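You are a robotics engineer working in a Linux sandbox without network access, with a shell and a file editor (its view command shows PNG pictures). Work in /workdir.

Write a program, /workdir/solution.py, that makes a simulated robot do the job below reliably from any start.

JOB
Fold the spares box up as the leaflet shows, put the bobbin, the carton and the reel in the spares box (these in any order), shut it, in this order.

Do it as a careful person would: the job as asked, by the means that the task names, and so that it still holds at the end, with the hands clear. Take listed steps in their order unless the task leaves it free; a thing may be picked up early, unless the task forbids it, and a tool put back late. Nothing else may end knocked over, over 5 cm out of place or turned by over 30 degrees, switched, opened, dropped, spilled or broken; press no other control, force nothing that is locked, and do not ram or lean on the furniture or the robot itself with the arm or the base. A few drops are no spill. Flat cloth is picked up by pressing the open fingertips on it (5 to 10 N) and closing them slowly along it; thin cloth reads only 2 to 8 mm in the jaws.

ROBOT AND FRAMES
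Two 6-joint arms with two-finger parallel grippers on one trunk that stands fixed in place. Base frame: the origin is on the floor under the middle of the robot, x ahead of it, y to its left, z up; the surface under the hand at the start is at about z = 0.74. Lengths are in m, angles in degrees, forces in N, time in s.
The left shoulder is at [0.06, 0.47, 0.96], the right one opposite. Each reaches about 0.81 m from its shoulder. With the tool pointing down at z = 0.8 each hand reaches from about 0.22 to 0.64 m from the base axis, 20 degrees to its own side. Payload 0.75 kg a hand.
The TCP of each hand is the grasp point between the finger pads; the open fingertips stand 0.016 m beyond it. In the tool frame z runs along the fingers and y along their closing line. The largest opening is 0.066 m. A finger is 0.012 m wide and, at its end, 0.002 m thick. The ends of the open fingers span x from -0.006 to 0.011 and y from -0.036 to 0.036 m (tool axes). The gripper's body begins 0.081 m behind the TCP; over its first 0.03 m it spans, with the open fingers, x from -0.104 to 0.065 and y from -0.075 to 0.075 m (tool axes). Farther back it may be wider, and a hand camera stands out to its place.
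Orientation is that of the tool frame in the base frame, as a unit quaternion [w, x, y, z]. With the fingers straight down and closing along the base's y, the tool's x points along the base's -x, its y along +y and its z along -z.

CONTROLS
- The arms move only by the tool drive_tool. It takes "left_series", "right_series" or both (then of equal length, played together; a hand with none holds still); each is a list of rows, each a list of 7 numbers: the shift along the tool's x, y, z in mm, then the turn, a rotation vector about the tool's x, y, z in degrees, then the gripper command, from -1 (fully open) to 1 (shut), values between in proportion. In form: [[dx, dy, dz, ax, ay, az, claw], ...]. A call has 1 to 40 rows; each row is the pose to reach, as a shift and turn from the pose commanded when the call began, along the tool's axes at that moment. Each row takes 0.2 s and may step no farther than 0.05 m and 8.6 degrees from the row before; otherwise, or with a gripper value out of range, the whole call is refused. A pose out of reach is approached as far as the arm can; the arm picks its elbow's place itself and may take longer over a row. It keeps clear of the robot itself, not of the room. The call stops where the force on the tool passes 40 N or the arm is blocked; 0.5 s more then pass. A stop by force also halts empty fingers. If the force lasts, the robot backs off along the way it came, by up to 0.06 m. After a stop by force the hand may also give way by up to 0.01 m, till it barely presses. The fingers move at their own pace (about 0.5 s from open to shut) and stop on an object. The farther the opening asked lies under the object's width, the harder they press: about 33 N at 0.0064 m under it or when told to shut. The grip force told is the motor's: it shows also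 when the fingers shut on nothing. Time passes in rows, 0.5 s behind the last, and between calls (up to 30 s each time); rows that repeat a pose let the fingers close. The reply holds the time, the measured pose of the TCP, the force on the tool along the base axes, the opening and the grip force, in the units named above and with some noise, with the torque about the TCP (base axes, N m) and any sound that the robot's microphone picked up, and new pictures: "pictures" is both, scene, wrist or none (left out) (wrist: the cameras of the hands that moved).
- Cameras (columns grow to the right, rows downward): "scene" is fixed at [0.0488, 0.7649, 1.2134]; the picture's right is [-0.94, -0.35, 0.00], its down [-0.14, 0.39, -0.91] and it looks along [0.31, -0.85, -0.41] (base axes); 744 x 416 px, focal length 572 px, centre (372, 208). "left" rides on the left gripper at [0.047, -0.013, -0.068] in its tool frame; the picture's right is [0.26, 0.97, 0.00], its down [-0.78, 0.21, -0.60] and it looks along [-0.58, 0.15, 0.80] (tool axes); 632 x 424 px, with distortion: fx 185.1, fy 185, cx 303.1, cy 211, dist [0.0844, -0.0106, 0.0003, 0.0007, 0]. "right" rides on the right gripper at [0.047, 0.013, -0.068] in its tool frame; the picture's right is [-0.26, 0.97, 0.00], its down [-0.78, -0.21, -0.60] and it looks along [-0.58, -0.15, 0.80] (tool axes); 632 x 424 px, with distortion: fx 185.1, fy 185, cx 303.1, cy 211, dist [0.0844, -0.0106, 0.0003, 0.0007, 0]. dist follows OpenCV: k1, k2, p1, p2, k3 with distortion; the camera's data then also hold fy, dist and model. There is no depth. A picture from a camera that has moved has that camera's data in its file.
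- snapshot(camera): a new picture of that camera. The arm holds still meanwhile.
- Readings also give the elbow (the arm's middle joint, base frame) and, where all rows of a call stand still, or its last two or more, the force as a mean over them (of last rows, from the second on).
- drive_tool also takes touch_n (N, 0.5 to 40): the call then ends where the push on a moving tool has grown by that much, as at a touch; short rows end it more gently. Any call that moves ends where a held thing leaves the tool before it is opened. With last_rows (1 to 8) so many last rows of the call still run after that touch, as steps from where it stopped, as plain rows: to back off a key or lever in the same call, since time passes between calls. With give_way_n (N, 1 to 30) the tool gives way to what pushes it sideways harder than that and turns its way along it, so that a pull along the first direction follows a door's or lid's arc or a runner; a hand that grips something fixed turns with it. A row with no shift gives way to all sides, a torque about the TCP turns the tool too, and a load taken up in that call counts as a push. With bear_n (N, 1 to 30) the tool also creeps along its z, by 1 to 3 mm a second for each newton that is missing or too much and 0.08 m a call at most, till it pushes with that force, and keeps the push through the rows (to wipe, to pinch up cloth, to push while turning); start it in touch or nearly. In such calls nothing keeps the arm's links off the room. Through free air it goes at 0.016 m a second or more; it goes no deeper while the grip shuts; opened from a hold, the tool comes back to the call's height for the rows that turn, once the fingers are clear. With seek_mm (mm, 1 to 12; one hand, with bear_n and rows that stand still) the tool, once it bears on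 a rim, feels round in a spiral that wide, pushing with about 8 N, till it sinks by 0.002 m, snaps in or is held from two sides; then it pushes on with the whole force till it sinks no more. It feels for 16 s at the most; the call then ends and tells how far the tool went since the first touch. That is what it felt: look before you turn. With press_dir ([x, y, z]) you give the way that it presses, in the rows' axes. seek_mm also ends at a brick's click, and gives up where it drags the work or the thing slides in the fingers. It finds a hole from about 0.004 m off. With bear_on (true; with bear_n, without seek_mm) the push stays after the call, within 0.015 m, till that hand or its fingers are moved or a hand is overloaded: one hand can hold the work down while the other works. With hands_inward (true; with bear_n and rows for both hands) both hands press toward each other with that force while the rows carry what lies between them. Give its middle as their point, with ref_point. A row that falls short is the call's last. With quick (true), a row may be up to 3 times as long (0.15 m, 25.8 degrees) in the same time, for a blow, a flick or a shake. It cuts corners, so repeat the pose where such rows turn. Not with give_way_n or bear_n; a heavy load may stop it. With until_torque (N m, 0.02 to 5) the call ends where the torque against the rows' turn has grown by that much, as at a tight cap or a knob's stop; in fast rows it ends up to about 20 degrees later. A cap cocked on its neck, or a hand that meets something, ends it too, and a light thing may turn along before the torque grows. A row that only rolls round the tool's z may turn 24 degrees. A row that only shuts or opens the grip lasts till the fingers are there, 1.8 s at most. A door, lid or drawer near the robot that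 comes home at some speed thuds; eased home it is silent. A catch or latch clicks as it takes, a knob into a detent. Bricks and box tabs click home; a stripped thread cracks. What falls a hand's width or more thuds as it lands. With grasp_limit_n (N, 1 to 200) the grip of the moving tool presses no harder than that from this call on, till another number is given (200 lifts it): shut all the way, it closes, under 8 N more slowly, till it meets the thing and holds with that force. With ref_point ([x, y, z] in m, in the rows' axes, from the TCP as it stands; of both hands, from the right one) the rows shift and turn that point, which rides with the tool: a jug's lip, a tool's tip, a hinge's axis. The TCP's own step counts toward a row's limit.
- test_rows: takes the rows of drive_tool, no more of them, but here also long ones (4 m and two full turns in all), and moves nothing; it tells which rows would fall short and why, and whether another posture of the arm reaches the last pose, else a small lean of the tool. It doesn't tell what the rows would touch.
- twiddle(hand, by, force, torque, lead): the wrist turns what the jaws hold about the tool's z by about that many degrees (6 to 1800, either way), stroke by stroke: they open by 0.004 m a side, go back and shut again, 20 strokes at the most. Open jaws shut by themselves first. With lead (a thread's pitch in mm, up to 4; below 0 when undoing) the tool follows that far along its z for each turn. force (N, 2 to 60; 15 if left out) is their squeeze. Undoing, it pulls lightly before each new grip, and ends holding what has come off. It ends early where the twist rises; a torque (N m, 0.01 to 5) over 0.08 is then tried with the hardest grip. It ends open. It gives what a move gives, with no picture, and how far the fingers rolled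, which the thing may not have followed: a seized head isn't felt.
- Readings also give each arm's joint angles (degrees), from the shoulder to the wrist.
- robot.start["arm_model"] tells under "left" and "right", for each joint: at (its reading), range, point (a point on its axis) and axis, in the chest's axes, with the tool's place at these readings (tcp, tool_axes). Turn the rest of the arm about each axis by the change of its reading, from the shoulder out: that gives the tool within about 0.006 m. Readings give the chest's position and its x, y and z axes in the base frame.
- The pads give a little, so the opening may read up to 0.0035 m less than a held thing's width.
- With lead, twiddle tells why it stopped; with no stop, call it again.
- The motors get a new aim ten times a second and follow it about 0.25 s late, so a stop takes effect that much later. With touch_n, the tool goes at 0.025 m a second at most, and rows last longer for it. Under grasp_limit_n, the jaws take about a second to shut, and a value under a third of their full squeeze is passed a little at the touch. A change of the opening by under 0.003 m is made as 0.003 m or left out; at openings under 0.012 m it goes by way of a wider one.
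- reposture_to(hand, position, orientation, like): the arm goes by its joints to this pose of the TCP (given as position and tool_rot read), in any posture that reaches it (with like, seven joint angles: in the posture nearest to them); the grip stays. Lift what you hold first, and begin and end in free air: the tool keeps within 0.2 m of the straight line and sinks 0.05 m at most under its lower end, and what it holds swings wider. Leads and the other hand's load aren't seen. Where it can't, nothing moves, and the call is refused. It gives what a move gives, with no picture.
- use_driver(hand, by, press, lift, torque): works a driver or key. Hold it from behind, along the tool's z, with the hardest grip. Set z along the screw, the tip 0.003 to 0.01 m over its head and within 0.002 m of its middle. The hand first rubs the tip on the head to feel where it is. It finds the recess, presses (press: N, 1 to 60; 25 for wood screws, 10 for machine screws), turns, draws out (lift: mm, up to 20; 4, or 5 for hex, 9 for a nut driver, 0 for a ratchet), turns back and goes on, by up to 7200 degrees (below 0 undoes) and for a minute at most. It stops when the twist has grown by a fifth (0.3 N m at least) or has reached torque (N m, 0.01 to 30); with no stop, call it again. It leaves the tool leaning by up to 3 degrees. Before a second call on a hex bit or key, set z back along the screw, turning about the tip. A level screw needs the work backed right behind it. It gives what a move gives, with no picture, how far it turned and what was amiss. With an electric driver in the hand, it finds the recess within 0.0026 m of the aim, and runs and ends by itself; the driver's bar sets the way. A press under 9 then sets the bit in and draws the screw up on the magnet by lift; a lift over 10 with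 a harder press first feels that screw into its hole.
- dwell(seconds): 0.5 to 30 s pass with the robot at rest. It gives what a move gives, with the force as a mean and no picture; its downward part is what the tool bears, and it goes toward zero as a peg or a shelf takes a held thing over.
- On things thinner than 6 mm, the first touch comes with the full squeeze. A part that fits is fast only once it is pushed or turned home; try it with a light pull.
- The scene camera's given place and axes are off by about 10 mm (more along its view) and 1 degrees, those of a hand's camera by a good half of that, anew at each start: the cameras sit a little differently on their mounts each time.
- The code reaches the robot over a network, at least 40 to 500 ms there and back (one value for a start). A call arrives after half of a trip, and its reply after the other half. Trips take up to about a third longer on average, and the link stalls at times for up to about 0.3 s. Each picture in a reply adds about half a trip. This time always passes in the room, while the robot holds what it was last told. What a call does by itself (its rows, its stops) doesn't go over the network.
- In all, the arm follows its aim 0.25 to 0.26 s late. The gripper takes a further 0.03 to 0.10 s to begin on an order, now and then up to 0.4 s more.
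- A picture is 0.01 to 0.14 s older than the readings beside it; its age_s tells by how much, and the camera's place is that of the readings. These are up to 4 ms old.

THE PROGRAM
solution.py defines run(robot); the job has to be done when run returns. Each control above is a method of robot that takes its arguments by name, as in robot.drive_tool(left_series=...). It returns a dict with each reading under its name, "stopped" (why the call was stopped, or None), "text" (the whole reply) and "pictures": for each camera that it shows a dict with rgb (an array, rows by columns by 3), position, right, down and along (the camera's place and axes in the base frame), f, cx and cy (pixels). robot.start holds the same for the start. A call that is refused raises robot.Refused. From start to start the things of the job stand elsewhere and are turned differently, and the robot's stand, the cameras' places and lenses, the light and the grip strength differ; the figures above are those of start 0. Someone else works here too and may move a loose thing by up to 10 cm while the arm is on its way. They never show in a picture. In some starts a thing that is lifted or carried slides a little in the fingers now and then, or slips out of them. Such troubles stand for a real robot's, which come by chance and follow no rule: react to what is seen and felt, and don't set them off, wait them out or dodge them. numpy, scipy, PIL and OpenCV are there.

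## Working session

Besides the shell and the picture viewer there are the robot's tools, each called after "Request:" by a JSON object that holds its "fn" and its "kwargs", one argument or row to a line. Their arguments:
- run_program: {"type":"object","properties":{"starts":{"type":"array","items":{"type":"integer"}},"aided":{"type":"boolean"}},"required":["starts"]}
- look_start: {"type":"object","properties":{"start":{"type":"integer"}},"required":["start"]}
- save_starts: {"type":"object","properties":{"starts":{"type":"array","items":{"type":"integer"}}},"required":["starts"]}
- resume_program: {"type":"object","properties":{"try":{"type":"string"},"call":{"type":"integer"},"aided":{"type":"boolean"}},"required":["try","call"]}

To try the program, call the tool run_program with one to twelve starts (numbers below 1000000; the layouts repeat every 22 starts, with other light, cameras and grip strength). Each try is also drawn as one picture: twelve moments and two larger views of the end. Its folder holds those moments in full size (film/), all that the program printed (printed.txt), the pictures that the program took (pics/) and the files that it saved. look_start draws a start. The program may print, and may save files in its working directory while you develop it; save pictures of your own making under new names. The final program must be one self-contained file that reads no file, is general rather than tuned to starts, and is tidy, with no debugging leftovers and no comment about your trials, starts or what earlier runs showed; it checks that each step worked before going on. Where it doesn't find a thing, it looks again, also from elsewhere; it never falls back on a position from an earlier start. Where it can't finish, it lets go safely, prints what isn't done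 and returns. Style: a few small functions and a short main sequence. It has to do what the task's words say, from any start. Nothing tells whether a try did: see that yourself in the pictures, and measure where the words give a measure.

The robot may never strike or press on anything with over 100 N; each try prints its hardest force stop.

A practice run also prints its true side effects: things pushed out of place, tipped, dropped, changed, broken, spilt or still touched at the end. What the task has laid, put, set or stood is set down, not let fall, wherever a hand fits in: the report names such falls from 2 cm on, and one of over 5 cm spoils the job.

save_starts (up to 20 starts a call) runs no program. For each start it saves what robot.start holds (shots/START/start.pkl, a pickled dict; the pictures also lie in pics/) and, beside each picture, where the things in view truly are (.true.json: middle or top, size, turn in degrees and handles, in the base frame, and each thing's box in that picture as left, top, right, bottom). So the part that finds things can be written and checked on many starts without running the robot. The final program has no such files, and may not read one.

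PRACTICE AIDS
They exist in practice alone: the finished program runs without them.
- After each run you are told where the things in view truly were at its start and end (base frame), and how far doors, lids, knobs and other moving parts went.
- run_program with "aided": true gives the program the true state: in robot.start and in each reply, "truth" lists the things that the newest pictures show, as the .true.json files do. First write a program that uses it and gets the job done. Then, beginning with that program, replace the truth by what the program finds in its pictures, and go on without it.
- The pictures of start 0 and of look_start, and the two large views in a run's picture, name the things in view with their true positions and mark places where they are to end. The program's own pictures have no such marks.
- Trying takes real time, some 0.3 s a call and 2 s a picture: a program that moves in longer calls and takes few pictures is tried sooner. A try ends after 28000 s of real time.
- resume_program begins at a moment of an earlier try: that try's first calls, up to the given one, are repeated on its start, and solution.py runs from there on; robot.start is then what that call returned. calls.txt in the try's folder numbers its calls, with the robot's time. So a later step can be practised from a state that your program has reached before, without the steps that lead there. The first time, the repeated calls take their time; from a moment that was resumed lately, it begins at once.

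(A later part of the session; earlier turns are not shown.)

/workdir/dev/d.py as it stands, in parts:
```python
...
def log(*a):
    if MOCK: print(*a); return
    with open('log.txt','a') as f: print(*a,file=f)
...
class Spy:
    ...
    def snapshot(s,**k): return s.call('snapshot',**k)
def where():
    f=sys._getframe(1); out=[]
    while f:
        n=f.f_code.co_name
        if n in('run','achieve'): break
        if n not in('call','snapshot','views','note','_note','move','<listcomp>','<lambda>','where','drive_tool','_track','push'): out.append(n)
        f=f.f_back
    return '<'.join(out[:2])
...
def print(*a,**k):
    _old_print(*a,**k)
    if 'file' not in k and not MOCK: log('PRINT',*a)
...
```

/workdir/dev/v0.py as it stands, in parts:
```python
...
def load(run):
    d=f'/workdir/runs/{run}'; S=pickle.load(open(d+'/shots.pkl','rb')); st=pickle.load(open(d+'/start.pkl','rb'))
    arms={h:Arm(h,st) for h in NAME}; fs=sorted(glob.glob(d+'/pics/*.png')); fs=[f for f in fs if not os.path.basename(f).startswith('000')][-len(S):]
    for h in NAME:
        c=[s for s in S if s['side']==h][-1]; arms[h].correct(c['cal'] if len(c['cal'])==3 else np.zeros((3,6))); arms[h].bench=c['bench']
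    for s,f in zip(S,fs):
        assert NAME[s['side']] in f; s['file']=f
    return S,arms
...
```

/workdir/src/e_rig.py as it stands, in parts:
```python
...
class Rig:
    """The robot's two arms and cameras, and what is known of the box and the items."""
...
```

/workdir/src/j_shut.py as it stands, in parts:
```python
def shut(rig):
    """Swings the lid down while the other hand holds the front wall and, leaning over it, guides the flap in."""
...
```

Request:
{"fn": "run_program", "kwargs": {
  "starts": [66,71,67,69,72,74,75,77,79,81],
  "aided": true
}}

```text
start 66: the program ran to its end; ended at 647 s after 334 calls; force stops 0; side effects: none; picture: runs/057_start66/film.png
truly, at the start (base frame, m): spares box middle [0.295, 0.066, 0.741], turned -120.0 degrees; bobbin middle [0.475, 0.286, 0.749], turned 149.0 degrees; spares box inside top [0.297, 0.065, 0.743], turned -120.0 degrees; carton middle [0.437, 0.209, 0.748], turned -83.0 degrees; reel middle [0.265, -0.218, 0.749], turned 119.0 degrees; spares box right back ear middle [0.323, -0.064, 0.741], turned to 0.0 degrees (shut 90.0, open 0.0); spares box right lid wing middle [0.404, -0.098, 0.741], turned to 0.0 degrees (shut 90.0, open 0.0); spares box back wall middle [0.373, 0.022, 0.741], turned to -0.0 degrees (shut 90.0, open 0.0); spares box lid middle [0.446, -0.02, 0.741], turned to -0.0 degrees (shut 90.0, open 0.0); spares box right side middle [0.246, -0.02, 0.741], turned to -0.0 degrees (shut 90.0, open 0.0); spares box lid flap middle [0.515, -0.06, 0.741], turned to 0.0 degrees (shut 90.0, open 0.0); spares box left side middle [0.345, 0.152, 0.741], turned to -0.0 degrees (shut 90.0, open 0.0); spares box left lid wing middle [0.492, 0.056, 0.741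], turned to 0.0 degrees (shut 90.0, open 0.0); spares box left back ear middle [0.421, 0.108, 0.741], turned to 0.0 degrees (shut 90.0, open 0.0); spares box left front ear middle [0.265, 0.198, 0.741], turned to -0.0 degrees (shut 90.0, open 0.0); spares box front wall middle [0.218, 0.11, 0.741], turned to -0.0 degrees (shut 90.0, open 0.0)
truly, at the end (base frame, m): spares box inside top [0.364, 0.031, 0.743], turned -88.0 degrees; spares box right lid wing middle [0.369, -0.037, 0.769], turned to 99.9 degrees (shut 90.0, open 0.0); spares box right side middle [0.365, -0.045, 0.764], turned to 89.6 degrees (shut 90.0, open 0.0); spares box left lid wing middle [0.364, 0.101, 0.769], turned to 99.0 degrees (shut 90.0, open 0.0); spares box left side middle [0.359, 0.108, 0.764], turned to 89.5 degrees (shut 90.0, open 0.0); spares box lid middle [0.369, 0.032, 0.785], turned to 93.8 degrees (shut 90.0, open 0.0); spares box wall top middle [0.298, 0.029, 0.787], turned to 87.4 degrees (shut 90.0, open 0.0); spares box back wall middle [0.429, 0.034, 0.764], turned to 87.3 degrees (shut 90.0, open 0.0); spares box lid flap middle [0.307, 0.029, 0.766], turned to 85.8 degrees (shut 90.0, open 0.0); spares box inner wall middle [0.302, 0.029, 0.765], turned to 91.7 degrees (shut 90.0, open 0.0); spares box front wall middle [0.295, 0.029, 0.764], turned to 89.3 degrees (shut 90.0, open 0.0); box leaflet middle [0.726, -0.006, 0.873], turned -92.0 degrees
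truly, parts that move: spares box right back ear turns from 90 (shut) to 0 (open) degrees: 0 at the start, -3.7 to 154.6 on the way, 89.4 at the end; spares box right lid wing turns from 90 (shut) to 0 (open) degrees: 0 at the start, 0 to 172 on the way, 99.9 at the end; spares box back wall turns from 90 (shut) to 0 (open) degrees: -0 at the start, -1.2 to 90.7 on the way, 87.3 at the end; spares box lid turns from 90 (shut) to 0 (open) degrees: -0 at the start, -0.3 to 93.8 on the way, 93.8 at the end; spares box right side turns from 90 (shut) to 0 (open) degrees: -0 at the start, -0 to 136.2 on the way, 89.6 at the end; spares box lid flap turns from 90 (shut) to 0 (open) degrees: 0 at the start, 0 to 126.1 on the way, 85.8 at the end; spares box left side turns from 90 (shut) to 0 (open) degrees: -0 at the start, -0 to 137.1 on the way, 89.5 at the end; spares box left lid wing turns from 90 (shut) to 0 (open) degrees: 0 at the start, 0 to 172 on the way, 99 at the end
The box is folded, filled and shut.

start 71: the program ran to its end; ended at 773 s after 364 calls; force stops 0; side effects: none; picture: runs/057_start71/film.png
truly, at the start (base frame, m): spares box middle [0.301, 0.076, 0.741], turned -110.0 degrees; bobbin middle [0.317, 0.292, 0.749], turned -86.0 degrees; spares box inside top [0.302, 0.075, 0.743], turned -110.0 degrees; carton middle [0.511, 0.257, 0.748], turned -52.0 degrees; reel middle [0.408, -0.142, 0.749], turned -59.0 degrees; spares box right side middle [0.267, -0.018, 0.741], turned to -0.0 degrees (shut 90.0, open 0.0); spares box right back ear middle [0.351, -0.047, 0.741], turned to 0.0 degrees (shut 90.0, open 0.0); spares box right front ear middle [0.181, 0.013, 0.741], turned to -0.0 degrees (shut 90.0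, open 0.0); spares box back wall middle [0.385, 0.046, 0.741], turned to -0.0 degrees (shut 90.0, open 0.0); spares box right lid wing middle [0.437, -0.067, 0.741], turned to 0.0 degrees (shut 90.0, open 0.0); spares box front wall middle [0.217, 0.106, 0.741], turned to -0.0 degrees (shut 90.0, open 0.0); spares box lid middle [0.464, 0.018, 0.741], turned to -0.0 degrees (shut 90.0, open 0.0); spares box wall top middle [0.192, 0.115, 0.741], turned to -0.0 degrees (shut 90.0, open 0.0); spares box left side middle [0.334, 0.169, 0.741], turned to -0.0 degrees (shut 90.0, open 0.0); spares box inner wall middle [0.168, 0.123, 0.741], turned to 0.0 degrees (shut 90.0, open 0.0); spares box left back ear middle [0.418, 0.139, 0.741], turned to 0.0 degrees (shut 90.0, open 0.0)
truly, at the end (base frame, m): spares box inside top [0.379, 0.026, 0.743], turned -88.0 degrees; spares box left lid wing middle [0.379, 0.096, 0.769], turned to 96.9 degrees (shut 90.0, open 0.0); spares box left side middle [0.374, 0.102, 0.764], turned to 89.5 degrees (shut 90.0, open 0.0); spares box right lid wing middle [0.385, -0.043, 0.769], turned to 100.3 degrees (shut 90.0, open 0.0); spares box right side middle [0.381, -0.051, 0.764], turned to 89.8 degrees (shut 90.0, open 0.0); spares box lid middle [0.385, 0.026, 0.786], turned to 93.4 degrees (shut 90.0, open 0.0); spares box wall top middle [0.314, 0.023, 0.787], turned to 85.0 degrees (shut 90.0, open 0.0); spares box back wall middle [0.445, 0.029, 0.764], turned to 87.3 degrees (shut 90.0, open 0.0); spares box lid flap middle [0.323, 0.023, 0.767], turned to 86.2 degrees (shut 90.0, open 0.0); spares box inner wall middle [0.318, 0.023, 0.765], turned to 94.1 degrees (shut 90.0, open 0.0); spares box front wall middle [0.311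, 0.023, 0.764], turned to 89.4 degrees (shut 90.0, open 0.0); box leaflet middle [0.728, 0.053, 0.873], turned -87.0 degrees
truly, parts that move: spares box right side turns from 90 (shut) to 0 (open) degrees: -0 at the start, -0 to 138.4 on the way, 89.8 at the end; spares box right back ear turns from 90 (shut) to 0 (open) degrees: 0 at the start, -8.2 to 152.4 on the way, 89.4 at the end; spares box right front ear turns from 90 (shut) to 0 (open) degrees: -0 at the start, -8.2 to 154.2 on the way, 89.6 at the end; spares box back wall turns from 90 (shut) to 0 (open) degrees: -0 at the start, -2.4 to 90.6 on the way, 87.3 at the end; spares box right lid wing turns from 90 (shut) to 0 (open) degrees: 0 at the start, 0 to 172 on the way, 100.3 at the end; spares box front wall turns from 90 (shut) to 0 (open) degrees: -0 at the start, -0 to 90.8 on the way, 89.4 at the end; spares box lid turns from 90 (shut) to 0 (open) degrees: -0 at the start, -0.6 to 93.6 on the way, 93.4 at the end; spares box wall top turns from 90 (shut) to 0 (open) degrees: -0 at the start, -0 to 98 on the way, 85 at the end
The box is folded, filled and shut.

start 67: the program ran to its end; ended at 717 s after 374 calls; force stops 0; side effects: none; picture: runs/057_start67/film.png
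truly, at the start (base frame, m): spares box middle [0.328, -0.018, 0.741], turned -109.0 degrees; bobbin middle [0.329, 0.17, 0.749], turned 24.0 degrees; spares box inside top [0.33, -0.019, 0.743], turned -109.0 degrees; carton middle [0.521, 0.118, 0.748], turned -159.0 degrees; reel middle [0.379, -0.206, 0.749], turned -42.0 degrees; spares box right back ear middle [0.38, -0.141, 0.741], turned to 0.0 degrees (shut 90.0, open 0.0); spares box right lid wing middle [0.466, -0.159, 0.741], turned to 0.0 degrees (shut 90.0, open 0.0); spares box right side middle [0.296, -0.112, 0.741], turned to -0.0 degrees (shut 90.0, open 0.0); spares box back wall middle [0.413, -0.047, 0.741], turned to -0.0 degrees (shut 90.0, open 0.0); spares box lid middle [0.492, -0.075, 0.741], turned to -0.0 degrees (shut 90.0, open 0.0); spares box lid flap middle [0.567, -0.1, 0.741], turned to 0.0 degrees (shut 90.0, open 0.0); spares box right front ear middle [0.209, -0.082, 0.741], turned to -0.0 degrees (shut 90.0, open 0.0); spares box left front ear middle [0.273, 0.105, 0.741], turned to -0.0 degrees (shut 90.0, open 0.0); spares box left back ear middle [0.444, 0.046, 0.741], turned to 0.0 degrees (shut 90.0, open 0.0); spares box left side middle [0.36, 0.075, 0.741], turned to -0.0 degrees (shut 90.0, open 0.0); spares box left lid wing middle [0.523, 0.008, 0.741], turned to 0.0 degrees (shut 90.0, open 0.0)
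truly, at the end (base frame, m): spares box inside top [0.362, 0.027, 0.743], turned -87.0 degrees; spares box left side middle [0.356, 0.103, 0.764], turned to 89.8 degrees (shut 90.0, open 0.0); spares box left lid wing middle [0.361, 0.096, 0.769], turned to 99.8 degrees (shut 90.0, open 0.0); spares box right side middle [0.364, -0.05, 0.764], turned to 89.6 degrees (shut 90.0, open 0.0); spares box right lid wing middle [0.368, -0.042, 0.769], turned to 99.9 degrees (shut 90.0, open 0.0); spares box lid middle [0.367, 0.027, 0.785], turned to 93.9 degrees (shut 90.0, open 0.0); spares box wall top middle [0.297, 0.024, 0.787], turned to 85.6 degrees (shut 90.0, open 0.0); spares box back wall middle [0.428, 0.03, 0.764], turned to 87.3 degrees (shut 90.0, open 0.0); spares box lid flap middle [0.305, 0.024, 0.766], turned to 85.7 degrees (shut 90.0, open 0.0); spares box inner wall middle [0.3, 0.024, 0.765], turned to 93.5 degrees (shut 90.0, open 0.0); spares box front wall middle [0.293, 0.023, 0.764], turned to 89.4 degrees (shut 90.0, open 0.0); box leaflet middle [0.728, 0.016, 0.873], turned -87.0 degrees
truly, parts that move: spares box right back ear turns from 90 (shut) to 0 (open) degrees: 0 at the start, -8.5 to 152.4 on the way, 89.4 at the end; spares box right lid wing turns from 90 (shut) to 0 (open) degrees: 0 at the start, 0 to 172 on the way, 99.9 at the end; spares box right side turns from 90 (shut) to 0 (open) degrees: -0 at the start, -0.1 to 138.5 on the way, 89.6 at the end; spares box back wall turns from 90 (shut) to 0 (open) degrees: -0 at the start, -1.3 to 90.6 on the way, 87.3 at the end; spares box lid turns from 90 (shut) to 0 (open) degrees: -0 at the start, -0.3 to 94.1 on the way, 93.9 at the end; spares box lid flap turns from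 90 (shut) to 0 (open) degrees: 0 at the start, 0 to 130.2 on the way, 85.7 at the end; spares box right front ear turns from 90 (shut) to 0 (open) degrees: -0 at the start, -8.5 to 152.1 on the way, 89.6 at the end; spares box left front ear turns from 90 (shut) to 0 (open) degrees: -0 at the start, -6.3 to 154.4 on the way, 89.6 at the end
The box is folded, filled and shut.

start 69: the program ran to its end; ended at 775 s after 360 calls; force stops 0; side effects: none; picture: runs/057_start69/film.png
truly, at the start (base frame, m): spares box middle [0.345, 0.043, 0.741], turned -108.0 degrees; bobbin middle [0.458, 0.176, 0.749], turned -7.0 degrees; spares box inside top [0.346, 0.043, 0.743], turned -108.0 degrees; carton middle [0.584, 0.186, 0.748], turned 76.0 degrees; reel middle [0.403, -0.157, 0.749], turned -66.0 degrees; spares box right side middle [0.315, -0.051, 0.741], turned to -0.0 degrees (shut 90.0, open 0.0); spares box right front ear middle [0.227, -0.023, 0.741], turned to -0.0 degrees (shut 90.0, open 0.0); spares box right back ear middle [0.399, -0.078, 0.741], turned to 0.0 degrees (shut 90.0, open 0.0); spares box left front ear middle [0.287, 0.166, 0.741], turned to -0.0 degrees (shut 90.0, open 0.0); spares box left side middle [0.375, 0.138, 0.741], turned to -0.0 degrees (shut 90.0, open 0.0); spares box front wall middle [0.26, 0.07, 0.741], turned to -0.0 degrees (shut 90.0, open 0.0); spares box wall top middle [0.235, 0.078, 0.741], turned to -0.0 degrees (shut 90.0, open 0.0); spares box inner wall middle [0.211, 0.086, 0.741], turned to 0.0 degrees (shut 90.0, open 0.0); spares box back wall middle [0.43, 0.016, 0.741], turned to -0.0 degrees (shut 90.0, open 0.0); spares box left back ear middle [0.459, 0.111, 0.741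], turned to 0.0 degrees (shut 90.0, open 0.0); spares box right lid wing middle [0.485, -0.095, 0.741], turned to 0.0 degrees (shut 90.0, open 0.0)
truly, at the end (base frame, m): spares box middle [0.36, 0.025, 0.741], turned -89.0 degrees; spares box inside top [0.362, 0.025, 0.743], turned -89.0 degrees; spares box right lid wing middle [0.367, -0.044, 0.769], turned to 100.3 degrees (shut 90.0, open 0.0); spares box right side middle [0.362, -0.051, 0.764], turned to 89.8 degrees (shut 90.0, open 0.0); spares box left lid wing middle [0.364, 0.094, 0.769], turned to 100.3 degrees (shut 90.0, open 0.0); spares box left side middle [0.359, 0.102, 0.764], turned to 89.5 degrees (shut 90.0, open 0.0); spares box left front ear middle [0.296, 0.072, 0.764], turned to 89.6 degrees (shut 90.0, open 0.0); spares box lid middle [0.368, 0.025, 0.786], turned to 93.5 degrees (shut 90.0, open 0.0); spares box wall top middle [0.297, 0.024, 0.787], turned to 85.2 degrees (shut 90.0, open 0.0); spares box back wall middle [0.428, 0.027, 0.764], turned to 87.3 degrees (shut 90.0, open 0.0); spares box lid flap middle [0.305, 0.024, 0.767], turned to 86.1 degrees (shut 90.0, open 0.0); spares box inner wall middle [0.301, 0.024, 0.765], turned to 93.9 degrees (shut 90.0, open 0.0); spares box front wall middle [0.294, 0.024, 0.764], turned to 89.4 degrees (shut 90.0, open 0.0); box leaflet middle [0.729, 0.02, 0.873], turned -90.0 degrees
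truly, parts that move: spares box right side turns from 90 (shut) to 0 (open) degrees: -0 at the start, -0 to 136.8 on the way, 89.8 at the end; spares box right front ear turns from 90 (shut) to 0 (open) degrees: -0 at the start, -4.9 to 154.8 on the way, 89.6 at the end; spares box right back ear turns from 90 (shut) to 0 (open) degrees: 0 at the start, -4.9 to 153.2 on the way, 89.4 at the end; spares box left front ear turns from 90 (shut) to 0 (open) degrees: -0 at the start, -2 to 152.5 on the way, 89.6 at the end; spares box left side turns from 90 (shut) to 0 (open) degrees: -0 at the start, -0 to 135.4 on the way, 89.5 at the end; spares box front wall turns from 90 (shut) to 0 (open) degrees: -0 at the start, -0 to 90.6 on the way, 89.4 at the end; spares box wall top turns from 90 (shut) to 0 (open) degrees: -0 at the start, -0 to 98.1 on the way, 85.2 at the end; spares box inner wall turns from 90 (shut) to 0 (open) degrees: 0 at the start, 0 to 107.9 on the way, 93.9 at the end
The box is folded, filled and shut.

start 72: the program ran to its end; ended at 663 s after 335 calls; force stops 0; side effects: none; picture: runs/057_start72/film.png
truly, at the start (base frame, m): spares box middle [0.28, -0.004, 0.741], turned -79.0 degrees; bobbin middle [0.313, 0.243, 0.749], turned 45.0 degrees; spares box inside top [0.282, -0.004, 0.743], turned -79.0 degrees; carton middle [0.493, 0.234, 0.748], turned -25.0 degrees; reel middle [0.505, -0.159, 0.749], turned -49.0 degrees; spares box right side middle [0.299, -0.101, 0.741], turned to -0.0 degrees (shut 90.0, open 0.0); spares box right front ear middle [0.209, -0.119, 0.741], turned to -0.0 degrees (shut 90.0, open 0.0); spares box front wall middle [0.192, -0.021, 0.741], turned to -0.0 degrees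 (shut 90.0, open 0.0); spares box right back ear middle [0.386, -0.084, 0.741], turned to 0.0 degrees (shut 90.0, open 0.0); spares box back wall middle [0.367, 0.013, 0.741], turned to -0.0 degrees (shut 90.0, open 0.0); spares box left back ear middle [0.348, 0.11, 0.741], turned to 0.0 degrees (shut 90.0, open 0.0); spares box wall top middle [0.167, -0.026, 0.741], turned to -0.0 degrees (shut 90.0, open 0.0); spares box left lid wing middle [0.435, 0.117, 0.741], turned to 0.0 degrees (shut 90.0, open 0.0); spares box inner wall middle [0.142, -0.031, 0.741], turned to -0.0 degrees (shut 90.0, open 0.0); spares box left side middle [0.261, 0.093, 0.741], turned to -0.0 degrees (shut 90.0, open 0.0); spares box left front ear middle [0.171, 0.075, 0.741], turned to -0.0 degrees (shut 90.0, open 0.0)
truly, at the end (base frame, m): spares box inside top [0.36, 0.027, 0.743], turned -86.0 degrees; spares box right side middle [0.364, -0.049, 0.764], turned to 89.6 degrees (shut 90.0, open 0.0); spares box right lid wing middle [0.367, -0.042, 0.767], turned to 99.9 degrees (shut 90.0, open 0.0); spares box left side middle [0.353, 0.104, 0.764], turned to 89.6 degrees (shut 90.0, open 0.0); spares box left lid wing middle [0.358, 0.096, 0.767], turned to 100.0 degrees (shut 90.0, open 0.0); spares box lid middle [0.364, 0.027, 0.783], turned to 94.0 degrees (shut 90.0, open 0.0); spares box wall top middle [0.295, 0.023, 0.787], turned to 87.1 degrees (shut 90.0, open 0.0); spares box back wall middle [0.425, 0.032, 0.764], turned to 89.0 degrees (shut 90.0, open 0.0); spares box inner wall middle [0.299, 0.023, 0.765], turned to 92.0 degrees (shut 90.0, open 0.0); spares box lid flap middle [0.303, 0.023, 0.762], turned to 86.0 degrees (shut 90.0, open 0.0); spares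 box front wall middle [0.292, 0.023, 0.764], turned to 89.3 degrees (shut 90.0, open 0.0); box leaflet middle [0.731, 0.023, 0.873], turned -91.0 degrees
truly, parts that move: spares box right side turns from 90 (shut) to 0 (open) degrees: -0 at the start, -0 to 138.6 on the way, 89.6 at the end; spares box right front ear turns from 90 (shut) to 0 (open) degrees: -0 at the start, -8.6 to 154.8 on the way, 89.6 at the end; spares box front wall turns from 90 (shut) to 0 (open) degrees: -0 at the start, -0 to 90.7 on the way, 89.3 at the end; spares box right back ear turns from 90 (shut) to 0 (open) degrees: 0 at the start, -8.6 to 153.6 on the way, 89.5 at the end; spares box back wall turns from 90 (shut) to 0 (open) degrees: -0 at the start, -1.6 to 90.7 on the way, 89 at the end; spares box left back ear turns from 90 (shut) to 0 (open) degrees: 0 at the start, -4.8 to 154.1 on the way, 89.5 at the end; spares box wall top turns from 90 (shut) to 0 (open) degrees: -0 at the start, -0 to 97.9 on the way, 87.1 at the end; spares box left lid wing turns from 90 (shut) to 0 (open) degrees: 0 at the start, 0 to 172 on the way, 100 at the end
The box is folded, filled and shut.

start 74: the program ran to its end; ended at 806 s after 389 calls; force stops 0; side effects: none; picture: runs/057_start74/film.png
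truly, at the start (base frame, m): spares box middle [0.314, -0.032, 0.741], turned -78.0 degrees; bobbin middle [0.306, 0.18, 0.749], turned 163.0 degrees; spares box inside top [0.315, -0.031, 0.743], turned -78.0 degrees; carton middle [0.441, 0.17, 0.748], turned 125.0 degrees; reel middle [0.357, -0.287, 0.749], turned -64.0 degrees; spares box right side middle [0.335, -0.129, 0.741], turned to -0.0 degrees (shut 90.0, open 0.0); spares box right front ear middle [0.245, -0.148, 0.741], turned to -0.0 degrees (shut 90.0, open 0.0); spares box right back ear middle [0.421, -0.11, 0.741], turned to 0.0 degrees (shut 90.0, open 0.0); spares box front wall middle [0.226, -0.051, 0.741], turned to -0.0 degrees (shut 90.0, open 0.0); spares box back wall middle [0.401, -0.013, 0.741], turned to -0.0 degrees (shut 90.0, open 0.0); spares box wall top middle [0.201, -0.056, 0.741], turned to -0.0 degrees (shut 90.0, open 0.0); spares box left back ear middle [0.379, 0.084, 0.741], turned to 0.0 degrees (shut 90.0, open 0.0); spares box left side middle [0.292, 0.065, 0.741], turned to -0.0 degrees (shut 90.0, open 0.0); spares box inner wall middle [0.176, -0.062, 0.741], turned to 0.0 degrees (shut 90.0, open 0.0); spares box right lid wing middle [0.504, -0.081, 0.741], turned to 0.0 degrees (shut 90.0, open 0.0); spares box left front ear middle [0.203, 0.045, 0.741], turned to -0.0 degrees (shut 90.0, open 0.0)
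truly, at the end (base frame, m): spares box inside top [0.36, 0.02, 0.743], turned -87.0 degrees; spares box left lid wing middle [0.358, 0.089, 0.769], turned to 100.1 degrees (shut 90.0, open 0.0); spares box left side middle [0.354, 0.097, 0.764], turned to 89.6 degrees (shut 90.0, open 0.0); spares box right lid wing middle [0.366, -0.049, 0.769], turned to 100.2 degrees (shut 90.0, open 0.0); spares box right side middle [0.362, -0.057, 0.764], turned to 89.6 degrees (shut 90.0, open 0.0); spares box lid middle [0.365, 0.02, 0.786], turned to 93.2 degrees (shut 90.0, open 0.0); spares box wall top middle [0.294, 0.016, 0.787], turned to 86.0 degrees (shut 90.0, open 0.0); spares box back wall middle [0.425, 0.024, 0.764], turned to 87.3 degrees (shut 90.0, open 0.0); spares box lid flap middle [0.303, 0.017, 0.767], turned to 86.3 degrees (shut 90.0, open 0.0); spares box inner wall middle [0.298, 0.017, 0.765], turned to 93.1 degrees (shut 90.0, open 0.0); spares box front wall middle [0.291, 0.016, 0.764], turned to 89.4 degrees (shut 90.0, open 0.0); box leaflet middle [0.726, -0.065, 0.873], turned -87.0 degrees
truly, parts that move: spares box right side turns from 90 (shut) to 0 (open) degrees: -0 at the start, -0 to 135.9 on the way, 89.6 at the end; spares box right front ear turns from 90 (shut) to 0 (open) degrees: -0 at the start, -2.9 to 153.8 on the way, 89.6 at the end; spares box right back ear turns from 90 (shut) to 0 (open) degrees: 0 at the start, -2.9 to 154.2 on the way, 89.4 at the end; spares box front wall turns from 90 (shut) to 0 (open) degrees: -0 at the start, -0 to 90.7 on the way, 89.4 at the end; spares box back wall turns from 90 (shut) to 0 (open) degrees: -0 at the start, -0.8 to 90.7 on the way, 87.3 at the end; spares box wall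 top turns from 90 (shut) to 0 (open) degrees: -0 at the start, -0 to 98.5 on the way, 86 at the end; spares box left back ear turns from 90 (shut) to 0 (open) degrees: 0 at the start, -3.7 to 153.9 on the way, 89.4 at the end; spares box left side turns from 90 (shut) to 0 (open) degrees: -0 at the start, -0.1 to 136.3 on the way, 89.6 at the end
The box is folded, filled and shut.

start 75: the program ran to its end; ended at 749 s after 363 calls; force stops 0; side effects: none; picture: runs/057_start75/film.png
truly, at the start (base frame, m): spares box middle [0.32, -0.062, 0.741], turned -105.0 degrees; bobbin middle [0.414, 0.096, 0.749], turned -72.0 degrees; spares box inside top [0.322, -0.062, 0.743], turned -105.0 degrees; carton middle [0.553, 0.052, 0.748], turned -173.0 degrees; reel middle [0.284, -0.242, 0.749], turned 171.0 degrees; spares box right lid wing middle [0.467, -0.193, 0.741], turned to 0.0 degrees (shut 90.0, open 0.0); spares box right back ear middle [0.38, -0.18, 0.741], turned to 0.0 degrees (shut 90.0, open 0.0); spares box lid middle [0.487, -0.107, 0.741], turned to -0.0 degrees (shut 90.0, open 0.0); spares box right side middle [0.294, -0.157, 0.741], turned to -0.0 degrees (shut 90.0, open 0.0); spares box back wall middle [0.406, -0.085, 0.741], turned to -0.0 degrees (shut 90.0, open 0.0); spares box lid flap middle [0.564, -0.128, 0.741], turned to 0.0 degrees (shut 90.0, open 0.0); spares box left front ear middle [0.258, 0.058, 0.741], turned to -0.0 degrees (shut 90.0, open 0.0); spares box left side middle [0.346, 0.034, 0.741], turned to -0.0 degrees (shut 90.0, open 0.0); spares box front wall middle [0.234, -0.038, 0.741], turned to -0.0 degrees (shut 90.0, open 0.0); spares box left lid wing middle [0.513, -0.022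, 0.741], turned to 0.0 degrees (shut 90.0, open 0.0); spares box wall top middle [0.209, -0.031, 0.741], turned to -0.0 degrees (shut 90.0, open 0.0)
truly, at the end (base frame, m): spares box inside top [0.362, -0.037, 0.743], turned -92.0 degrees; spares box left side middle [0.362, 0.04, 0.764], turned to 90.0 degrees (shut 90.0, open 0.0); spares box right side middle [0.357, -0.113, 0.764], turned to 89.6 degrees (shut 90.0, open 0.0); spares box left lid wing middle [0.366, 0.032, 0.767], turned to 100.2 degrees (shut 90.0, open 0.0); spares box right lid wing middle [0.362, -0.106, 0.767], turned to 100.7 degrees (shut 90.0, open 0.0); spares box lid middle [0.366, -0.037, 0.783], turned to 94.4 degrees (shut 90.0, open 0.0); spares box wall top middle [0.296, -0.035, 0.787], turned to 84.4 degrees (shut 90.0, open 0.0); spares box back wall middle [0.427, -0.039, 0.764], turned to 88.7 degrees (shut 90.0, open 0.0); spares box inner wall middle [0.3, -0.035, 0.765], turned to 94.6 degrees (shut 90.0, open 0.0); spares box lid flap middle [0.304, -0.035, 0.762], turned to 85.5 degrees (shut 90.0, open 0.0); spares box front wall middle [0.293, -0.035, 0.764], turned to 89.4 degrees (shut 90.0, open 0.0); box leaflet middle [0.726, -0.089, 0.873], turned -86.0 degrees
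truly, parts that move: spares box right lid wing turns from 90 (shut) to 0 (open) degrees: 0 at the start, 0 to 172 on the way, 100.7 at the end; spares box right back ear turns from 90 (shut) to 0 (open) degrees: 0 at the start, -7.5 to 153 on the way, 89.5 at the end; spares box lid turns from 90 (shut) to 0 (open) degrees: -0 at the start, -0.5 to 94.4 on the way, 94.4 at the end; spares box right side turns from 90 (shut) to 0 (open) degrees: -0 at the start, -0 to 138.1 on the way, 89.6 at the end; spares box back wall turns from 90 (shut) to 0 (open) degrees: -0 at the start, -1.4 to 90.7 on the way, 88.7 at the end; spares box lid flap turns from 90 (shut) to 0 (open) degrees: 0 at the start, 0 to 126.7 on the way, 85.5 at the end; spares box left front ear turns from 90 (shut) to 0 (open) degrees: -0 at the start, -4.2 to 154.1 on the way, 89.6 at the end; spares box left side turns from 90 (shut) to 0 (open) degrees: -0 at the start, -0 to 136.5 on the way, 90 at the end
The box is folded, filled and shut.

start 77: the program ran to its end; ended at 1208 s after 587 calls; force stops 0; side effects: none; picture: runs/057_start77/film.png
truly, at the start (base frame, m): spares box middle [0.362, -0.086, 0.741], turned -106.0 degrees; bobbin middle [0.611, 0.12, 0.749], turned -8.0 degrees; spares box inside top [0.364, -0.086, 0.743], turned -106.0 degrees; carton middle [0.432, 0.134, 0.748], turned -72.0 degrees; reel middle [0.436, -0.312, 0.749], turned 69.0 degrees; spares box right side middle [0.335, -0.181, 0.741], turned to -0.0 degrees (shut 90.0, open 0.0); spares box right back ear middle [0.421, -0.205, 0.741], turned to 0.0 degrees (shut 90.0, open 0.0); spares box left front ear middle [0.301, 0.035, 0.741], turned to -0.0 degrees (shut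 90.0, open 0.0); spares box back wall middle [0.448, -0.11, 0.741], turned to -0.0 degrees (shut 90.0, open 0.0); spares box left side middle [0.39, 0.01, 0.741], turned to -0.0 degrees (shut 90.0, open 0.0); spares box right front ear middle [0.247, -0.156, 0.741], turned to -0.0 degrees (shut 90.0, open 0.0); spares box right lid wing middle [0.508, -0.219, 0.741], turned to 0.0 degrees (shut 90.0, open 0.0); spares box front wall middle [0.277, -0.061, 0.741], turned to -0.0 degrees (shut 90.0, open 0.0); spares box lid middle [0.529, -0.133, 0.741], turned to -0.0 degrees (shut 90.0, open 0.0); spares box wall top middle [0.252, -0.054, 0.741], turned to -0.0 degrees (shut 90.0, open 0.0); spares box left back ear middle [0.475, -0.015, 0.741], turned to 0.0 degrees (shut 90.0, open 0.0)
truly, at the end (base frame, m): spares box middle [0.344, -0.04, 0.741], turned -96.0 degrees; bobbin middle [0.31, -0.007, 0.752], turned -1.0 degrees; spares box inside top [0.346, -0.04, 0.743], turned -96.0 degrees; carton middle [0.354, -0.006, 0.751], turned 0.0 degrees; reel middle [0.345, -0.072, 0.752], turned 6.0 degrees; spares box left lid wing middle [0.41, 0.022, 0.832], turned to 100.4 degrees (shut 90.0, open 0.0); spares box right lid wing middle [0.395, -0.115, 0.832], turned to 100.8 degrees (shut 90.0, open 0.0); spares box right side middle [0.336, -0.116, 0.764], turned to 90.9 degrees (shut 90.0, open 0.0); spares box left side middle [0.352, 0.036, 0.764], turned to 90.3 degrees (shut 90.0, open 0.0); spares box left back ear middle [0.413, 0.004, 0.764], turned to 88.7 degrees (shut 90.0, open 0.0); spares box right back ear middle [0.402, -0.098, 0.764], turned to 89.2 degrees (shut 90.0, open 0.0); spares box lid flap middle [0.413, -0.048, 0.905], turned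 to -66.0 degrees (shut 90.0, open 0.0); spares box lid middle [0.419, -0.048, 0.835], turned to 57.4 degrees (shut 90.0, open 0.0); spares box wall top middle [0.281, -0.034, 0.787], turned to 89.6 degrees (shut 90.0, open 0.0); spares box inner wall middle [0.285, -0.034, 0.764], turned to 89.5 degrees (shut 90.0, open 0.0); spares box back wall middle [0.425, -0.049, 0.759], turned to 51.0 degrees (shut 90.0, open 0.0)
truly, parts that move: spares box right side turns from 90 (shut) to 0 (open) degrees: -0 at the start, -0 to 135.8 on the way, 90.9 at the end; spares box right back ear turns from 90 (shut) to 0 (open) degrees: 0 at the start, -2.9 to 154.1 on the way, 89.2 at the end; spares box left front ear turns from 90 (shut) to 0 (open) degrees: -0 at the start, -3.2 to 152 on the way, 89.6 at the end; spares box back wall turns from 90 (shut) to 0 (open) degrees: -0 at the start, -1.7 to 90.8 on the way, 51 at the end; spares box left side turns from 90 (shut) to 0 (open) degrees: -0 at the start, -0 to 136 on the way, 90.3 at the end; spares box right front ear turns from 90 (shut) to 0 (open) degrees: -0 at the start, -2.9 to 154 on the way, 89.6 at the end; spares box right lid wing turns from 90 (shut) to 0 (open) degrees: 0 at the start, 0 to 172 on the way, 100.8 at the end; spares box front wall turns from 90 (shut) to 0 (open) degrees: -0 at the start, -0 to 90.7 on the way, 89.4 at the end
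Went wrong: shut: the flap has not gone in
Went wrong: shut: the back wall stands at 57 degrees
Went wrong: shut: the back wall stands at 54 degrees
Went wrong: shut: the back wall stands at 57 degrees
Went wrong: shut: the flap has not gone in
Went wrong: shut: the back wall stands at 54 degrees
Went wrong: shut: the back wall stands at 54 degrees
Went wrong: shut: the back wall stands at 57 degrees
Not done: shutting the box (shut: the back wall stands at 57 degrees)

start 79: the program ran to its end; ended at 718 s after 383 calls; force stops 0; side effects: none; picture: runs/057_start79/film.png
truly, at the start (base frame, m): spares box middle [0.355, -0.084, 0.741], turned -96.0 degrees; bobbin middle [0.439, 0.123, 0.749], turned 13.0 degrees; spares box inside top [0.357, -0.084, 0.743], turned -96.0 degrees; carton middle [0.515, 0.135, 0.748], turned -115.0 degrees; reel middle [0.342, -0.312, 0.749], turned -130.0 degrees; spares box right back ear middle [0.433, -0.192, 0.741], turned to 0.0 degrees (shut 90.0, open 0.0); spares box left front ear middle [0.274, 0.024, 0.741], turned to -0.0 degrees (shut 90.0, open 0.0); spares box right lid wing middle [0.521, -0.191, 0.741], turned to 0.0 degrees (shut 90.0, open 0.0); spares box right side middle [0.345, -0.183, 0.741], turned to -0.0 degrees (shut 90.0, open 0.0); spares box left side middle [0.365, 0.015, 0.741], turned to -0.0 degrees (shut 90.0, open 0.0); spares box front wall middle [0.266, -0.075, 0.741], turned to -0.0 degrees (shut 90.0, open 0.0); spares box wall top middle [0.24, -0.072, 0.741], turned to -0.0 degrees (shut 90.0, open 0.0); spares box inner wall middle [0.215, -0.069, 0.741], turned to 0.0 degrees (shut 90.0, open 0.0); spares box back wall middle [0.444, -0.093, 0.741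], turned to -0.0 degrees (shut 90.0, open 0.0); spares box lid middle [0.527, -0.102, 0.741], turned to -0.0 degrees (shut 90.0, open 0.0); spares box right front ear middle [0.253, -0.173, 0.741], turned to -0.0 degrees (shut 90.0, open 0.0)
truly, at the end (base frame, m): spares box inside top [0.37, -0.038, 0.743], turned -93.0 degrees; spares box left lid wing middle [0.376, 0.032, 0.768], turned to 96.1 degrees (shut 90.0, open 0.0); spares box left side middle [0.372, 0.039, 0.764], turned to 89.6 degrees (shut 90.0, open 0.0); spares box right side middle [0.364, -0.115, 0.764], turned to 89.6 degrees (shut 90.0, open 0.0); spares box right lid wing middle [0.369, -0.107, 0.768], turned to 99.8 degrees (shut 90.0, open 0.0); spares box left front ear middle [0.307, 0.013, 0.764], turned to 89.6 degrees (shut 90.0, open 0.0); spares box lid middle [0.375, -0.038, 0.785], turned to 94.1 degrees (shut 90.0, open 0.0); spares box wall top middle [0.305, -0.035, 0.787], turned to 87.0 degrees (shut 90.0, open 0.0); spares box back wall middle [0.436, -0.041, 0.764], turned to 87.3 degrees (shut 90.0, open 0.0); spares box lid flap middle [0.313, -0.035, 0.765], turned to 85.6 degrees (shut 90.0, open 0.0); spares box inner wall middle [0.308, -0.035, 0.765], turned to 92.1 degrees (shut 90.0, open 0.0); spares box front wall middle [0.301, -0.035, 0.764], turned to 89.3 degrees (shut 90.0, open 0.0); box leaflet middle [0.729, -0.08, 0.873], turned -90.0 degrees
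truly, parts that move: spares box right back ear turns from 90 (shut) to 0 (open) degrees: 0 at the start, -8.2 to 153 on the way, 89.4 at the end; spares box left front ear turns from 90 (shut) to 0 (open) degrees: -0 at the start, -2.7 to 152.3 on the way, 89.6 at the end; spares box right lid wing turns from 90 (shut) to 0 (open) degrees: 0 at the start, 0 to 172 on the way, 99.8 at the end; spares box right side turns from 90 (shut) to 0 (open) degrees: -0 at the start, -0.1 to 138.4 on the way, 89.6 at the end; spares box left side turns from 90 (shut) to 0 (open) degrees: -0 at the start, -0.1 to 135.8 on the way, 89.6 at the end; spares box front wall turns from 90 (shut) to 0 (open) degrees: -0 at the start, -0 to 90.6 on the way, 89.3 at the end; spares box wall top turns from 90 (shut) to 0 (open) degrees: -0 at the start, -0 to 97.9 on the way, 87 at the end; spares box inner wall turns from 90 (shut) to 0 (open) degrees: 0 at the start, 0 to 101.2 on the way, 92.1 at the end
The box is folded, filled and shut.

start 81: the program ran to its end; ended at 667 s after 365 calls; force stops 0; side effects: none; picture: runs/057_start81/film.png
truly, at the start (base frame, m): spares box middle [0.371, -0.088, 0.741], turned -65.0 degrees; bobbin middle [0.42, 0.095, 0.749], turned -133.0 degrees; spares box inside top [0.373, -0.087, 0.743], turned -65.0 degrees; carton middle [0.591, 0.139, 0.748], turned -159.0 degrees; reel middle [0.294, -0.31, 0.749], turned 77.0 degrees; spares box left back ear middle [0.409, 0.04, 0.741], turned to 0.0 degrees (shut 90.0, open 0.0); spares box left side middle [0.329, 0.002, 0.741], turned to -0.0 degrees (shut 90.0, open 0.0); spares box right side middle [0.414, -0.177, 0.741], turned to -0.0 degrees (shut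 90.0, open 0.0); spares box right front ear middle [0.331, -0.216, 0.741], turned to -0.0 degrees (shut 90.0, open 0.0); spares box front wall middle [0.291, -0.126, 0.741], turned to -0.0 degrees (shut 90.0, open 0.0); spares box wall top middle [0.267, -0.137, 0.741], turned to -0.0 degrees (shut 90.0, open 0.0); spares box right back ear middle [0.494, -0.139, 0.741], turned to 0.0 degrees (shut 90.0, open 0.0); spares box left lid wing middle [0.493, 0.068, 0.741], turned to 0.0 degrees (shut 90.0, open 0.0); spares box inner wall middle [0.244, -0.148, 0.741], turned to 0.0 degrees (shut 90.0, open 0.0); spares box left front ear middle [0.246, -0.037, 0.741], turned to -0.0 degrees (shut 90.0, open 0.0); spares box back wall middle [0.452, -0.05, 0.741], turned to -0.0 degrees (shut 90.0, open 0.0)
truly, at the end (base frame, m): spares box inside top [0.364, -0.037, 0.743], turned -92.0 degrees; spares box left lid wing middle [0.368, 0.033, 0.769], turned to 97.1 degrees (shut 90.0, open 0.0); spares box left side middle [0.364, 0.04, 0.764], turned to 89.5 degrees (shut 90.0, open 0.0); spares box right lid wing middle [0.364, -0.106, 0.77], turned to 99.6 degrees (shut 90.0, open 0.0); spares box right side middle [0.36, -0.113, 0.764], turned to 89.5 degrees (shut 90.0, open 0.0); spares box lid middle [0.369, -0.037, 0.786], turned to 93.1 degrees (shut 90.0, open 0.0); spares box wall top middle [0.298, -0.035, 0.787], turned to 85.5 degrees (shut 90.0, open 0.0); spares box back wall middle [0.43, -0.038, 0.764], turned to 87.2 degrees (shut 90.0, open 0.0); spares box lid flap middle [0.307, -0.035, 0.768], turned to 86.5 degrees (shut 90.0, open 0.0); spares box inner wall middle [0.302, -0.035, 0.765], turned to 93.6 degrees (shut 90.0, open 0.0); spares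 box front wall middle [0.295, -0.035, 0.764], turned to 89.4 degrees (shut 90.0, open 0.0); box leaflet middle [0.777, -0.101, 0.873], turned -89.0 degrees
truly, parts that move: spares box left back ear turns from 90 (shut) to 0 (open) degrees: 0 at the start, -6.5 to 153.5 on the way, 89.4 at the end; spares box left side turns from 90 (shut) to 0 (open) degrees: -0 at the start, -0.1 to 137.6 on the way, 89.5 at the end; spares box right side turns from 90 (shut) to 0 (open) degrees: -0 at the start, -0 to 135.1 on the way, 89.5 at the end; spares box right front ear turns from 90 (shut) to 0 (open) degrees: -0 at the start, -1.7 to 153.8 on the way, 89.6 at the end; spares box front wall turns from 90 (shut) to 0 (open) degrees: -0 at the start, -0 to 90.7 on the way, 89.4 at the end; spares box wall top turns from 90 (shut) to 0 (open) degrees: -0 at the start, -0 to 98.3 on the way, 85.5 at the end; spares box right back ear turns from 90 (shut) to 0 (open) degrees: 0 at the start, -1.6 to 153.3 on the way, 89.4 at the end; spares box left lid wing turns from 90 (shut) to 0 (open) degrees: 0 at the start, 0 to 172 on the way, 97.1 at the end
The box is folded, filled and shut.
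```

```bash
cd /workdir && awk '/== shut/{f=1} f' runs/057_start77/log.txt | cut -c1-190 | head -40; echo; for k in 75 81; do awk '/== shut/{f=1} f' runs/057_start$k/log.txt | cut -c1-190 | head -24; done; grep -a "gauge\|flap" runs/057_start77/log.txt | head -12 | cut -c1-170
```

```text
== shut  (resume at 342) spot 363 -38 -1
343 t746 fly<shut l:e[3 -2 2]F[-3 7 1]w0.0 r:e[0 3 0]F[-7 -2 2]w0.0  
  see [153] d[0 0 -1] err[-0.7 -0.9 -0.4] 
346 t749 settle<shut l:e[5 -5 2]F[-1 0 2]w0.0  
347 t751 shut l:e[3 1 1]F[-2 -1 19]w0.0  
348 t754 shut r:e[0 -2 -8]F[10 6 -3]w0.0 BW=57 
349 t755 shut r:e[0 -1 -5]F[9 4 -3]w0.0 BW=66 
350 t757 shut r:e[1 1 -4]F[8 5 -2]w0.0 lid=25 BW=82 
351 t759 shut r:e[1 -2 -2]F[8 4 -3]w0.0 lid=35 BW=91 
352 t760 shut r:e[1 -2 1]F[7 4 0]w0.0 lid=49 
353 t761 shut l:e[1 4 0]F[0 -2 10]w0.0 r:e[3 -1 3]F[8 3 -1]w0.0 box[-2 2 -2] lid=46 flap=79 bobbin=(322,-8,752,-3,0) carton=(377,-9,751,5,0) reel=(351,-75,752,8,0) 
354 t763 shut l:e[1 4 0]F[-2 4 14]w0.0 r:e[4 0 6]F[8 3 2]w0.0 box[-3 1 -2] lid=43 flap=99 
355 t764 shut l:e[0 5 0]F[3 -10 9]w0.0 r:e[7 0 9]F[9 1 8]w0.0 box[-5 1 -4] reel=(347,-75,752,6,0) 
356 t765 shut l:e[0 6 0]F[4 -11 7]w0.0 r:e[5 0 4]F[7 1 11]w0.0 box[-6 1 -4] lid=60 
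357 t766 shut l:e[1 7 1]F[2 -4 6]w0.0 r:e[6 0 7]F[7 -1 14]w0.0 box[-6 1 -4] lid=63 
PRINT Went wrong: shut: the flap has not gone in
358 t769 let_go l:e[-3 0 -3]F[2 -10 -4]w0.0 box[-6 2 -5] flap=1 lid=70 bobbin=(320,-6,752,-6,0) carton=(376,-10,751,2,0) 
359 t771 let_go r:e[1 -1 -1]F[6 4 -3]w0.0 box[-27 2 -16] lid=45 flap=10 BW=66 bobbin=(305,-2,752,-16,0) carton=(359,-17,751,-9,0) reel=(317,-74,752,-6,0) 
360 t774 fly<park l:e[3 -1 2]F[-2 1 -4]w65.8 r:e[-1 -3 0]F[4 2 -2]w65.8 box[-27 1 -16] lid=35 BW=49 
  see [23, 261, 270, 270] d[-27 1 -15] err[ 0.1 -0.3  0.8] flap:66/11
363 t780 fly<grip_walls l:e[2 0 1]F[-5 6 2]w44.2 r:e[2 5 3]F[-2 -4 1]w43.6  
  see [237] d[-2 1 -1] err[-1.8  0.5  0.2] 
366 t785 grip_walls<bring l:e[2 0 1]F[0 1 4]w2.0 r:e[1 2 0]F[1 0 6]w2.0  
367 t787 carry<bring l:e[0 -1 2]F[-2 6 0]w2.0 r:e[2 1 0]F[-4 -6 2]w1.9 bobbin=(321,-6,752,1,0) carton=(376,-4,752,8,0) reel=(353,-71,752,11,0) 
368 t789 release_walls<bring l:e[-1 3 -6]F[0 0 -4]w32.5 r:e[0 0 -2]F[1 2 -3]w31.8  
369 t792 fly<park l:e[0 2 -1]F[6 -4 -1]w65.5 r:e[-2 0 1]F[6 4 -2]w65.9  
  see [339] d[2 -1 1] err[-0.1 -0.9  0.3] flap:66/11
372 t797 fly<shut l:e[-2 1 1]F[-2 6 1]w0.0 r:e[-2 2 -2]F[-9 -2 2]w0.0  
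  see [118] d[0 -1 0] err[ 0.5 -1.6  0.3] flap:66/11
375 t800 settle<shut l:e[0 0 1]F[-2 7 2]w0.0  
376 t802 shut l:e[3 1 1]F[-6 8 18]w0.0  
377 t804 shut r:e[-2 1 -1]F[-9 -6 1]w0.0  
378 t806 shut r:e[-2 1 -4]F[10 5 -3]w0.0 BW=60 
379 t808 shut r:e[-1 0 -4]F[10 5 -2]w0.0 lid=43 BW=73 
380 t810 shut r:e[1 -1 -2]F[7 4 -3]w0.0 lid=49 BW=82 
381 t811 shut r:e[2 -1 -1]F[7 3 -2]w0.0 lid=54 
382 t812 shut l:e[4 0 0]F[-2 3 6]w0.0 r:e[2 -1 0]F[7 4 -2]w0.0  
383 t813 shut l:e[4 0 -1]F[-5 8 15]w0.0 r:e[6 1 8]F[6 2 1]w0.0 lid=62 flap=6 RBE=89 
384 t815 shut l:e[4 0 0]F[2 -6 12]w0.0 r:e[2 3 9]F[2 0 6]w0.0 lid=56 flap=-21 
385 t816 shut l:e[4 1 0]F[2 -9 8]w0.0 r:e[1 2 4]F[3 1 9]w0.0 lid=67 flap=-56 BW=90 

== shut  (resume at 339) spot 363 -37 -2
340 t705 fly<shut l:e[0 -1 3]F[-2 5 2]w0.0 r:e[1 1 -1]F[-8 -3 2]w0.0  
  see [135] d[0 0 -1] err[-0.7 -0.3 -0.5] 
343 t707 settle<shut l:e[1 -1 5]F[-3 6 3]w0.0  
344 t709 shut l:e[2 0 1]F[-6 8 19]w0.0  
345 t712 shut r:e[-2 -1 -6]F[11 7 -3]w0.0 BW=60 
346 t714 shut r:e[0 0 -6]F[12 6 -4]w0.0 BW=68 
347 t715 shut r:e[1 0 -4]F[9 5 -2]w0.0 lid=20 BW=85 
348 t717 shut r:e[3 -1 0]F[9 5 -2]w0.0 lid=33 BW=91 
349 t718 shut r:e[4 0 3]F[7 5 -1]w0.0 lid=47 
350 t719 shut l:e[3 0 0]F[-2 2 10]w0.0 r:e[5 0 5]F[8 5 1]w0.0 flap=76 
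351 t721 shut l:e[3 -1 0]F[-4 5 15]w0.0 r:e[8 0 9]F[10 4 3]w0.0 lid=44 flap=98 
352 t722 shut l:e[3 0 0]F[5 -10 11]w0.0 r:e[5 1 8]F[4 2 6]w0.0 flap=103 lid=55 
353 t723 shut l:e[3 0 0]F[3 -10 10]w0.0 r:e[-2 1 -3]F[4 2 5]w0.0 lid=78 
354 t724 shut l:e[2 2 -1]F[1 -5 8]w0.0 r:e[-3 -1 -7]F[3 2 4]w0.0 flap=92 lid=88 
355 t726 shut l:e[-1 0 -2]F[-4 7 1]w0.0  
356 t730 shut l:e[0 5 -7]F[-2 0 13]w0.0 r:e[-2 -1 -4]F[3 -2 10]w0.0 flap=87 lid=93 
357 t735 wait<shut  
358 t737 shut r:e[0 0 -2]F[-1 0 -4]w0.0  
359 t739 shut l:e[1 1 -6]F[1 -1 -4]w0.0  
360 t745 wait<shut  
361 t748 fly<park l:e[0 1 -2]F[6 -6 -3]w65.7 r:e[2 -2 -1]F[5 5 -3]w65.7  
  item carton not found in 2 views
  item bobbin not found in 2 views
== shut  (resume at 341) spot 365 -35 -1
342 t628 fly<shut l:e[1 0 1]F[-3 6 3]w0.0 r:e[1 0 -1]F[-8 -2 1]w0.0  
  see [132] d[-1 0 0] err[-0.3 -1.1 -0.6] 
345 t630 settle<shut l:e[2 0 2]F[-3 7 3]w0.0  
346 t632 shut l:e[3 1 1]F[-8 8 20]w0.0  
347 t634 shut r:e[-3 -2 -9]F[6 2 -4]w0.0 BW=56 
348 t635 shut r:e[-1 0 -5]F[9 5 -3]w0.0 BW=66 
349 t637 shut r:e[0 0 -4]F[10 5 -3]w0.0 lid=25 BW=82 
350 t638 shut r:e[1 -1 -1]F[9 5 -2]w0.0 lid=35 BW=91 
351 t639 shut r:e[2 -1 1]F[8 4 0]w0.0 lid=48 
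352 t640 shut l:e[3 0 1]F[-2 3 8]w0.0 r:e[4 -1 6]F[8 3 0]w0.0 flap=81 
353 t641 shut l:e[3 0 0]F[-4 5 14]w0.0 r:e[6 -1 9]F[9 5 2]w0.0 lid=44 flap=102 
354 t643 shut l:e[3 0 1]F[4 -10 9]w0.0 r:e[3 1 8]F[3 0 4]w0.0 flap=106 lid=56 
355 t644 shut l:e[3 1 1]F[1 -7 11]w0.0 r:e[-2 0 -2]F[2 1 5]w0.0 lid=75 
356 t645 shut l:e[1 2 0]F[-1 -3 8]w0.0 r:e[-5 -2 -7]F[3 1 4]w0.0 flap=93 lid=87 
357 t647 shut l:e[-2 -2 2]F[-3 7 1]w0.0  
358 t650 shut l:e[1 5 -6]F[-1 -2 10]w0.0 r:e[-4 -2 -5]F[3 -1 5]w0.0 flap=88 lid=93 
359 t655 wait<shut  
360 t657 shut r:e[-1 1 1]F[0 -1 -5]w0.0  
361 t659 shut l:e[0 0 -3]F[0 1 -4]w0.0 BW=87 
362 t664 wait<shut  
363 t666 fly<park l:e[-1 -1 0]F[6 -6 -2]w66.0 r:e[-2 -2 -2]F[4 4 -3]w65.7  
  item carton not found in 2 views
  item bobbin not found in 2 views
lane -32.0 edge 188.0 gauge [-9.7 -1.6  0.4] items {'carton': '442 134', 'bobbin': '620 121', 'reel': '445 -310'}
== fold_flap  (resume at 153) spot 327 -35 -1
166 t356 pin<fold_flap l:e[0 -2 2]F[-7 13 24]w0.0  
  see [73] d[1 -1 0] err[-0.8  0.2  0. ] flap:-0/0
170 t362 lift_edge<fold_flap r:e[2 -1 3]F[8 4 12]w44.8  
171 t363 lift_edge<fold_flap r:e[0 -1 4]F[18 4 3]w46.8  
172 t366 lift_edge<fold_flap r:e[-22 11 -7]F[8 6 -2]w45.0 flap=12 
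173 t367 lift_edge<fold_flap r:e[0 -2 -6]F[-1 0 -3]w45.0  
  see [44, 55, 46, 57] d[-2 -1 -1] err[-0.8  0.4  0.2] flap:13/12
178 t375 lift_edge<fold_flap r:e[3 -2 3]F[13 3 -2]w45.8 flap=62 
179 t377 fold_flap r:e[1 -2 2]F[10 3 -1]w45.4 flap=125 
180 t379 fold_flap r:e[1 -3 3]F[-9 -5 0]w45.0 flap=65 
```

```bash
cd /workdir && cat > dev/e22.py <<'P'
RESUME=['057_start77']
_mv=Rig.move
def _move(g,*a,**k):
    _mv(g,*a,**k)
    if 'shut' in where() and g.robot.n>347:
        for c in ('scene','left','right'): g.robot.robot.snapshot(camera=c)
Rig.move=_move
def shut_box(rig):
    try: shut(rig)
    except Trouble as w: log(w)
P
./b dev/d.py dev/e22.py; python3 - <<'P'
import pickle
for s in pickle.load(open('/workdir/runs/057_start77/states.pkl','rb')): print(s['n'],s['count'],s['time'],end=' | ')
P
sed -n 340,344p runs/057_start77/calls.txt | cut -c1-150
```

```text
18 1 23.6 | 83 2 158.7 | 113 3 221.2 | 133 4 276.9 | 153 5 332.2 | 184 6 384.9 | 207 7 425.5 | 230 8 466.3 | 268 9 543.9 | 281 10 582.6 | 293 11 621.2 | 312 12 666.7 | 327 13 705.4 | 342 14 741.7 | 340 741.7 s drive_tool
341 742.1 s snapshot
342 742.6 s snapshot
343 746.0 s drive_tool
344 746.4 s snapshot
```

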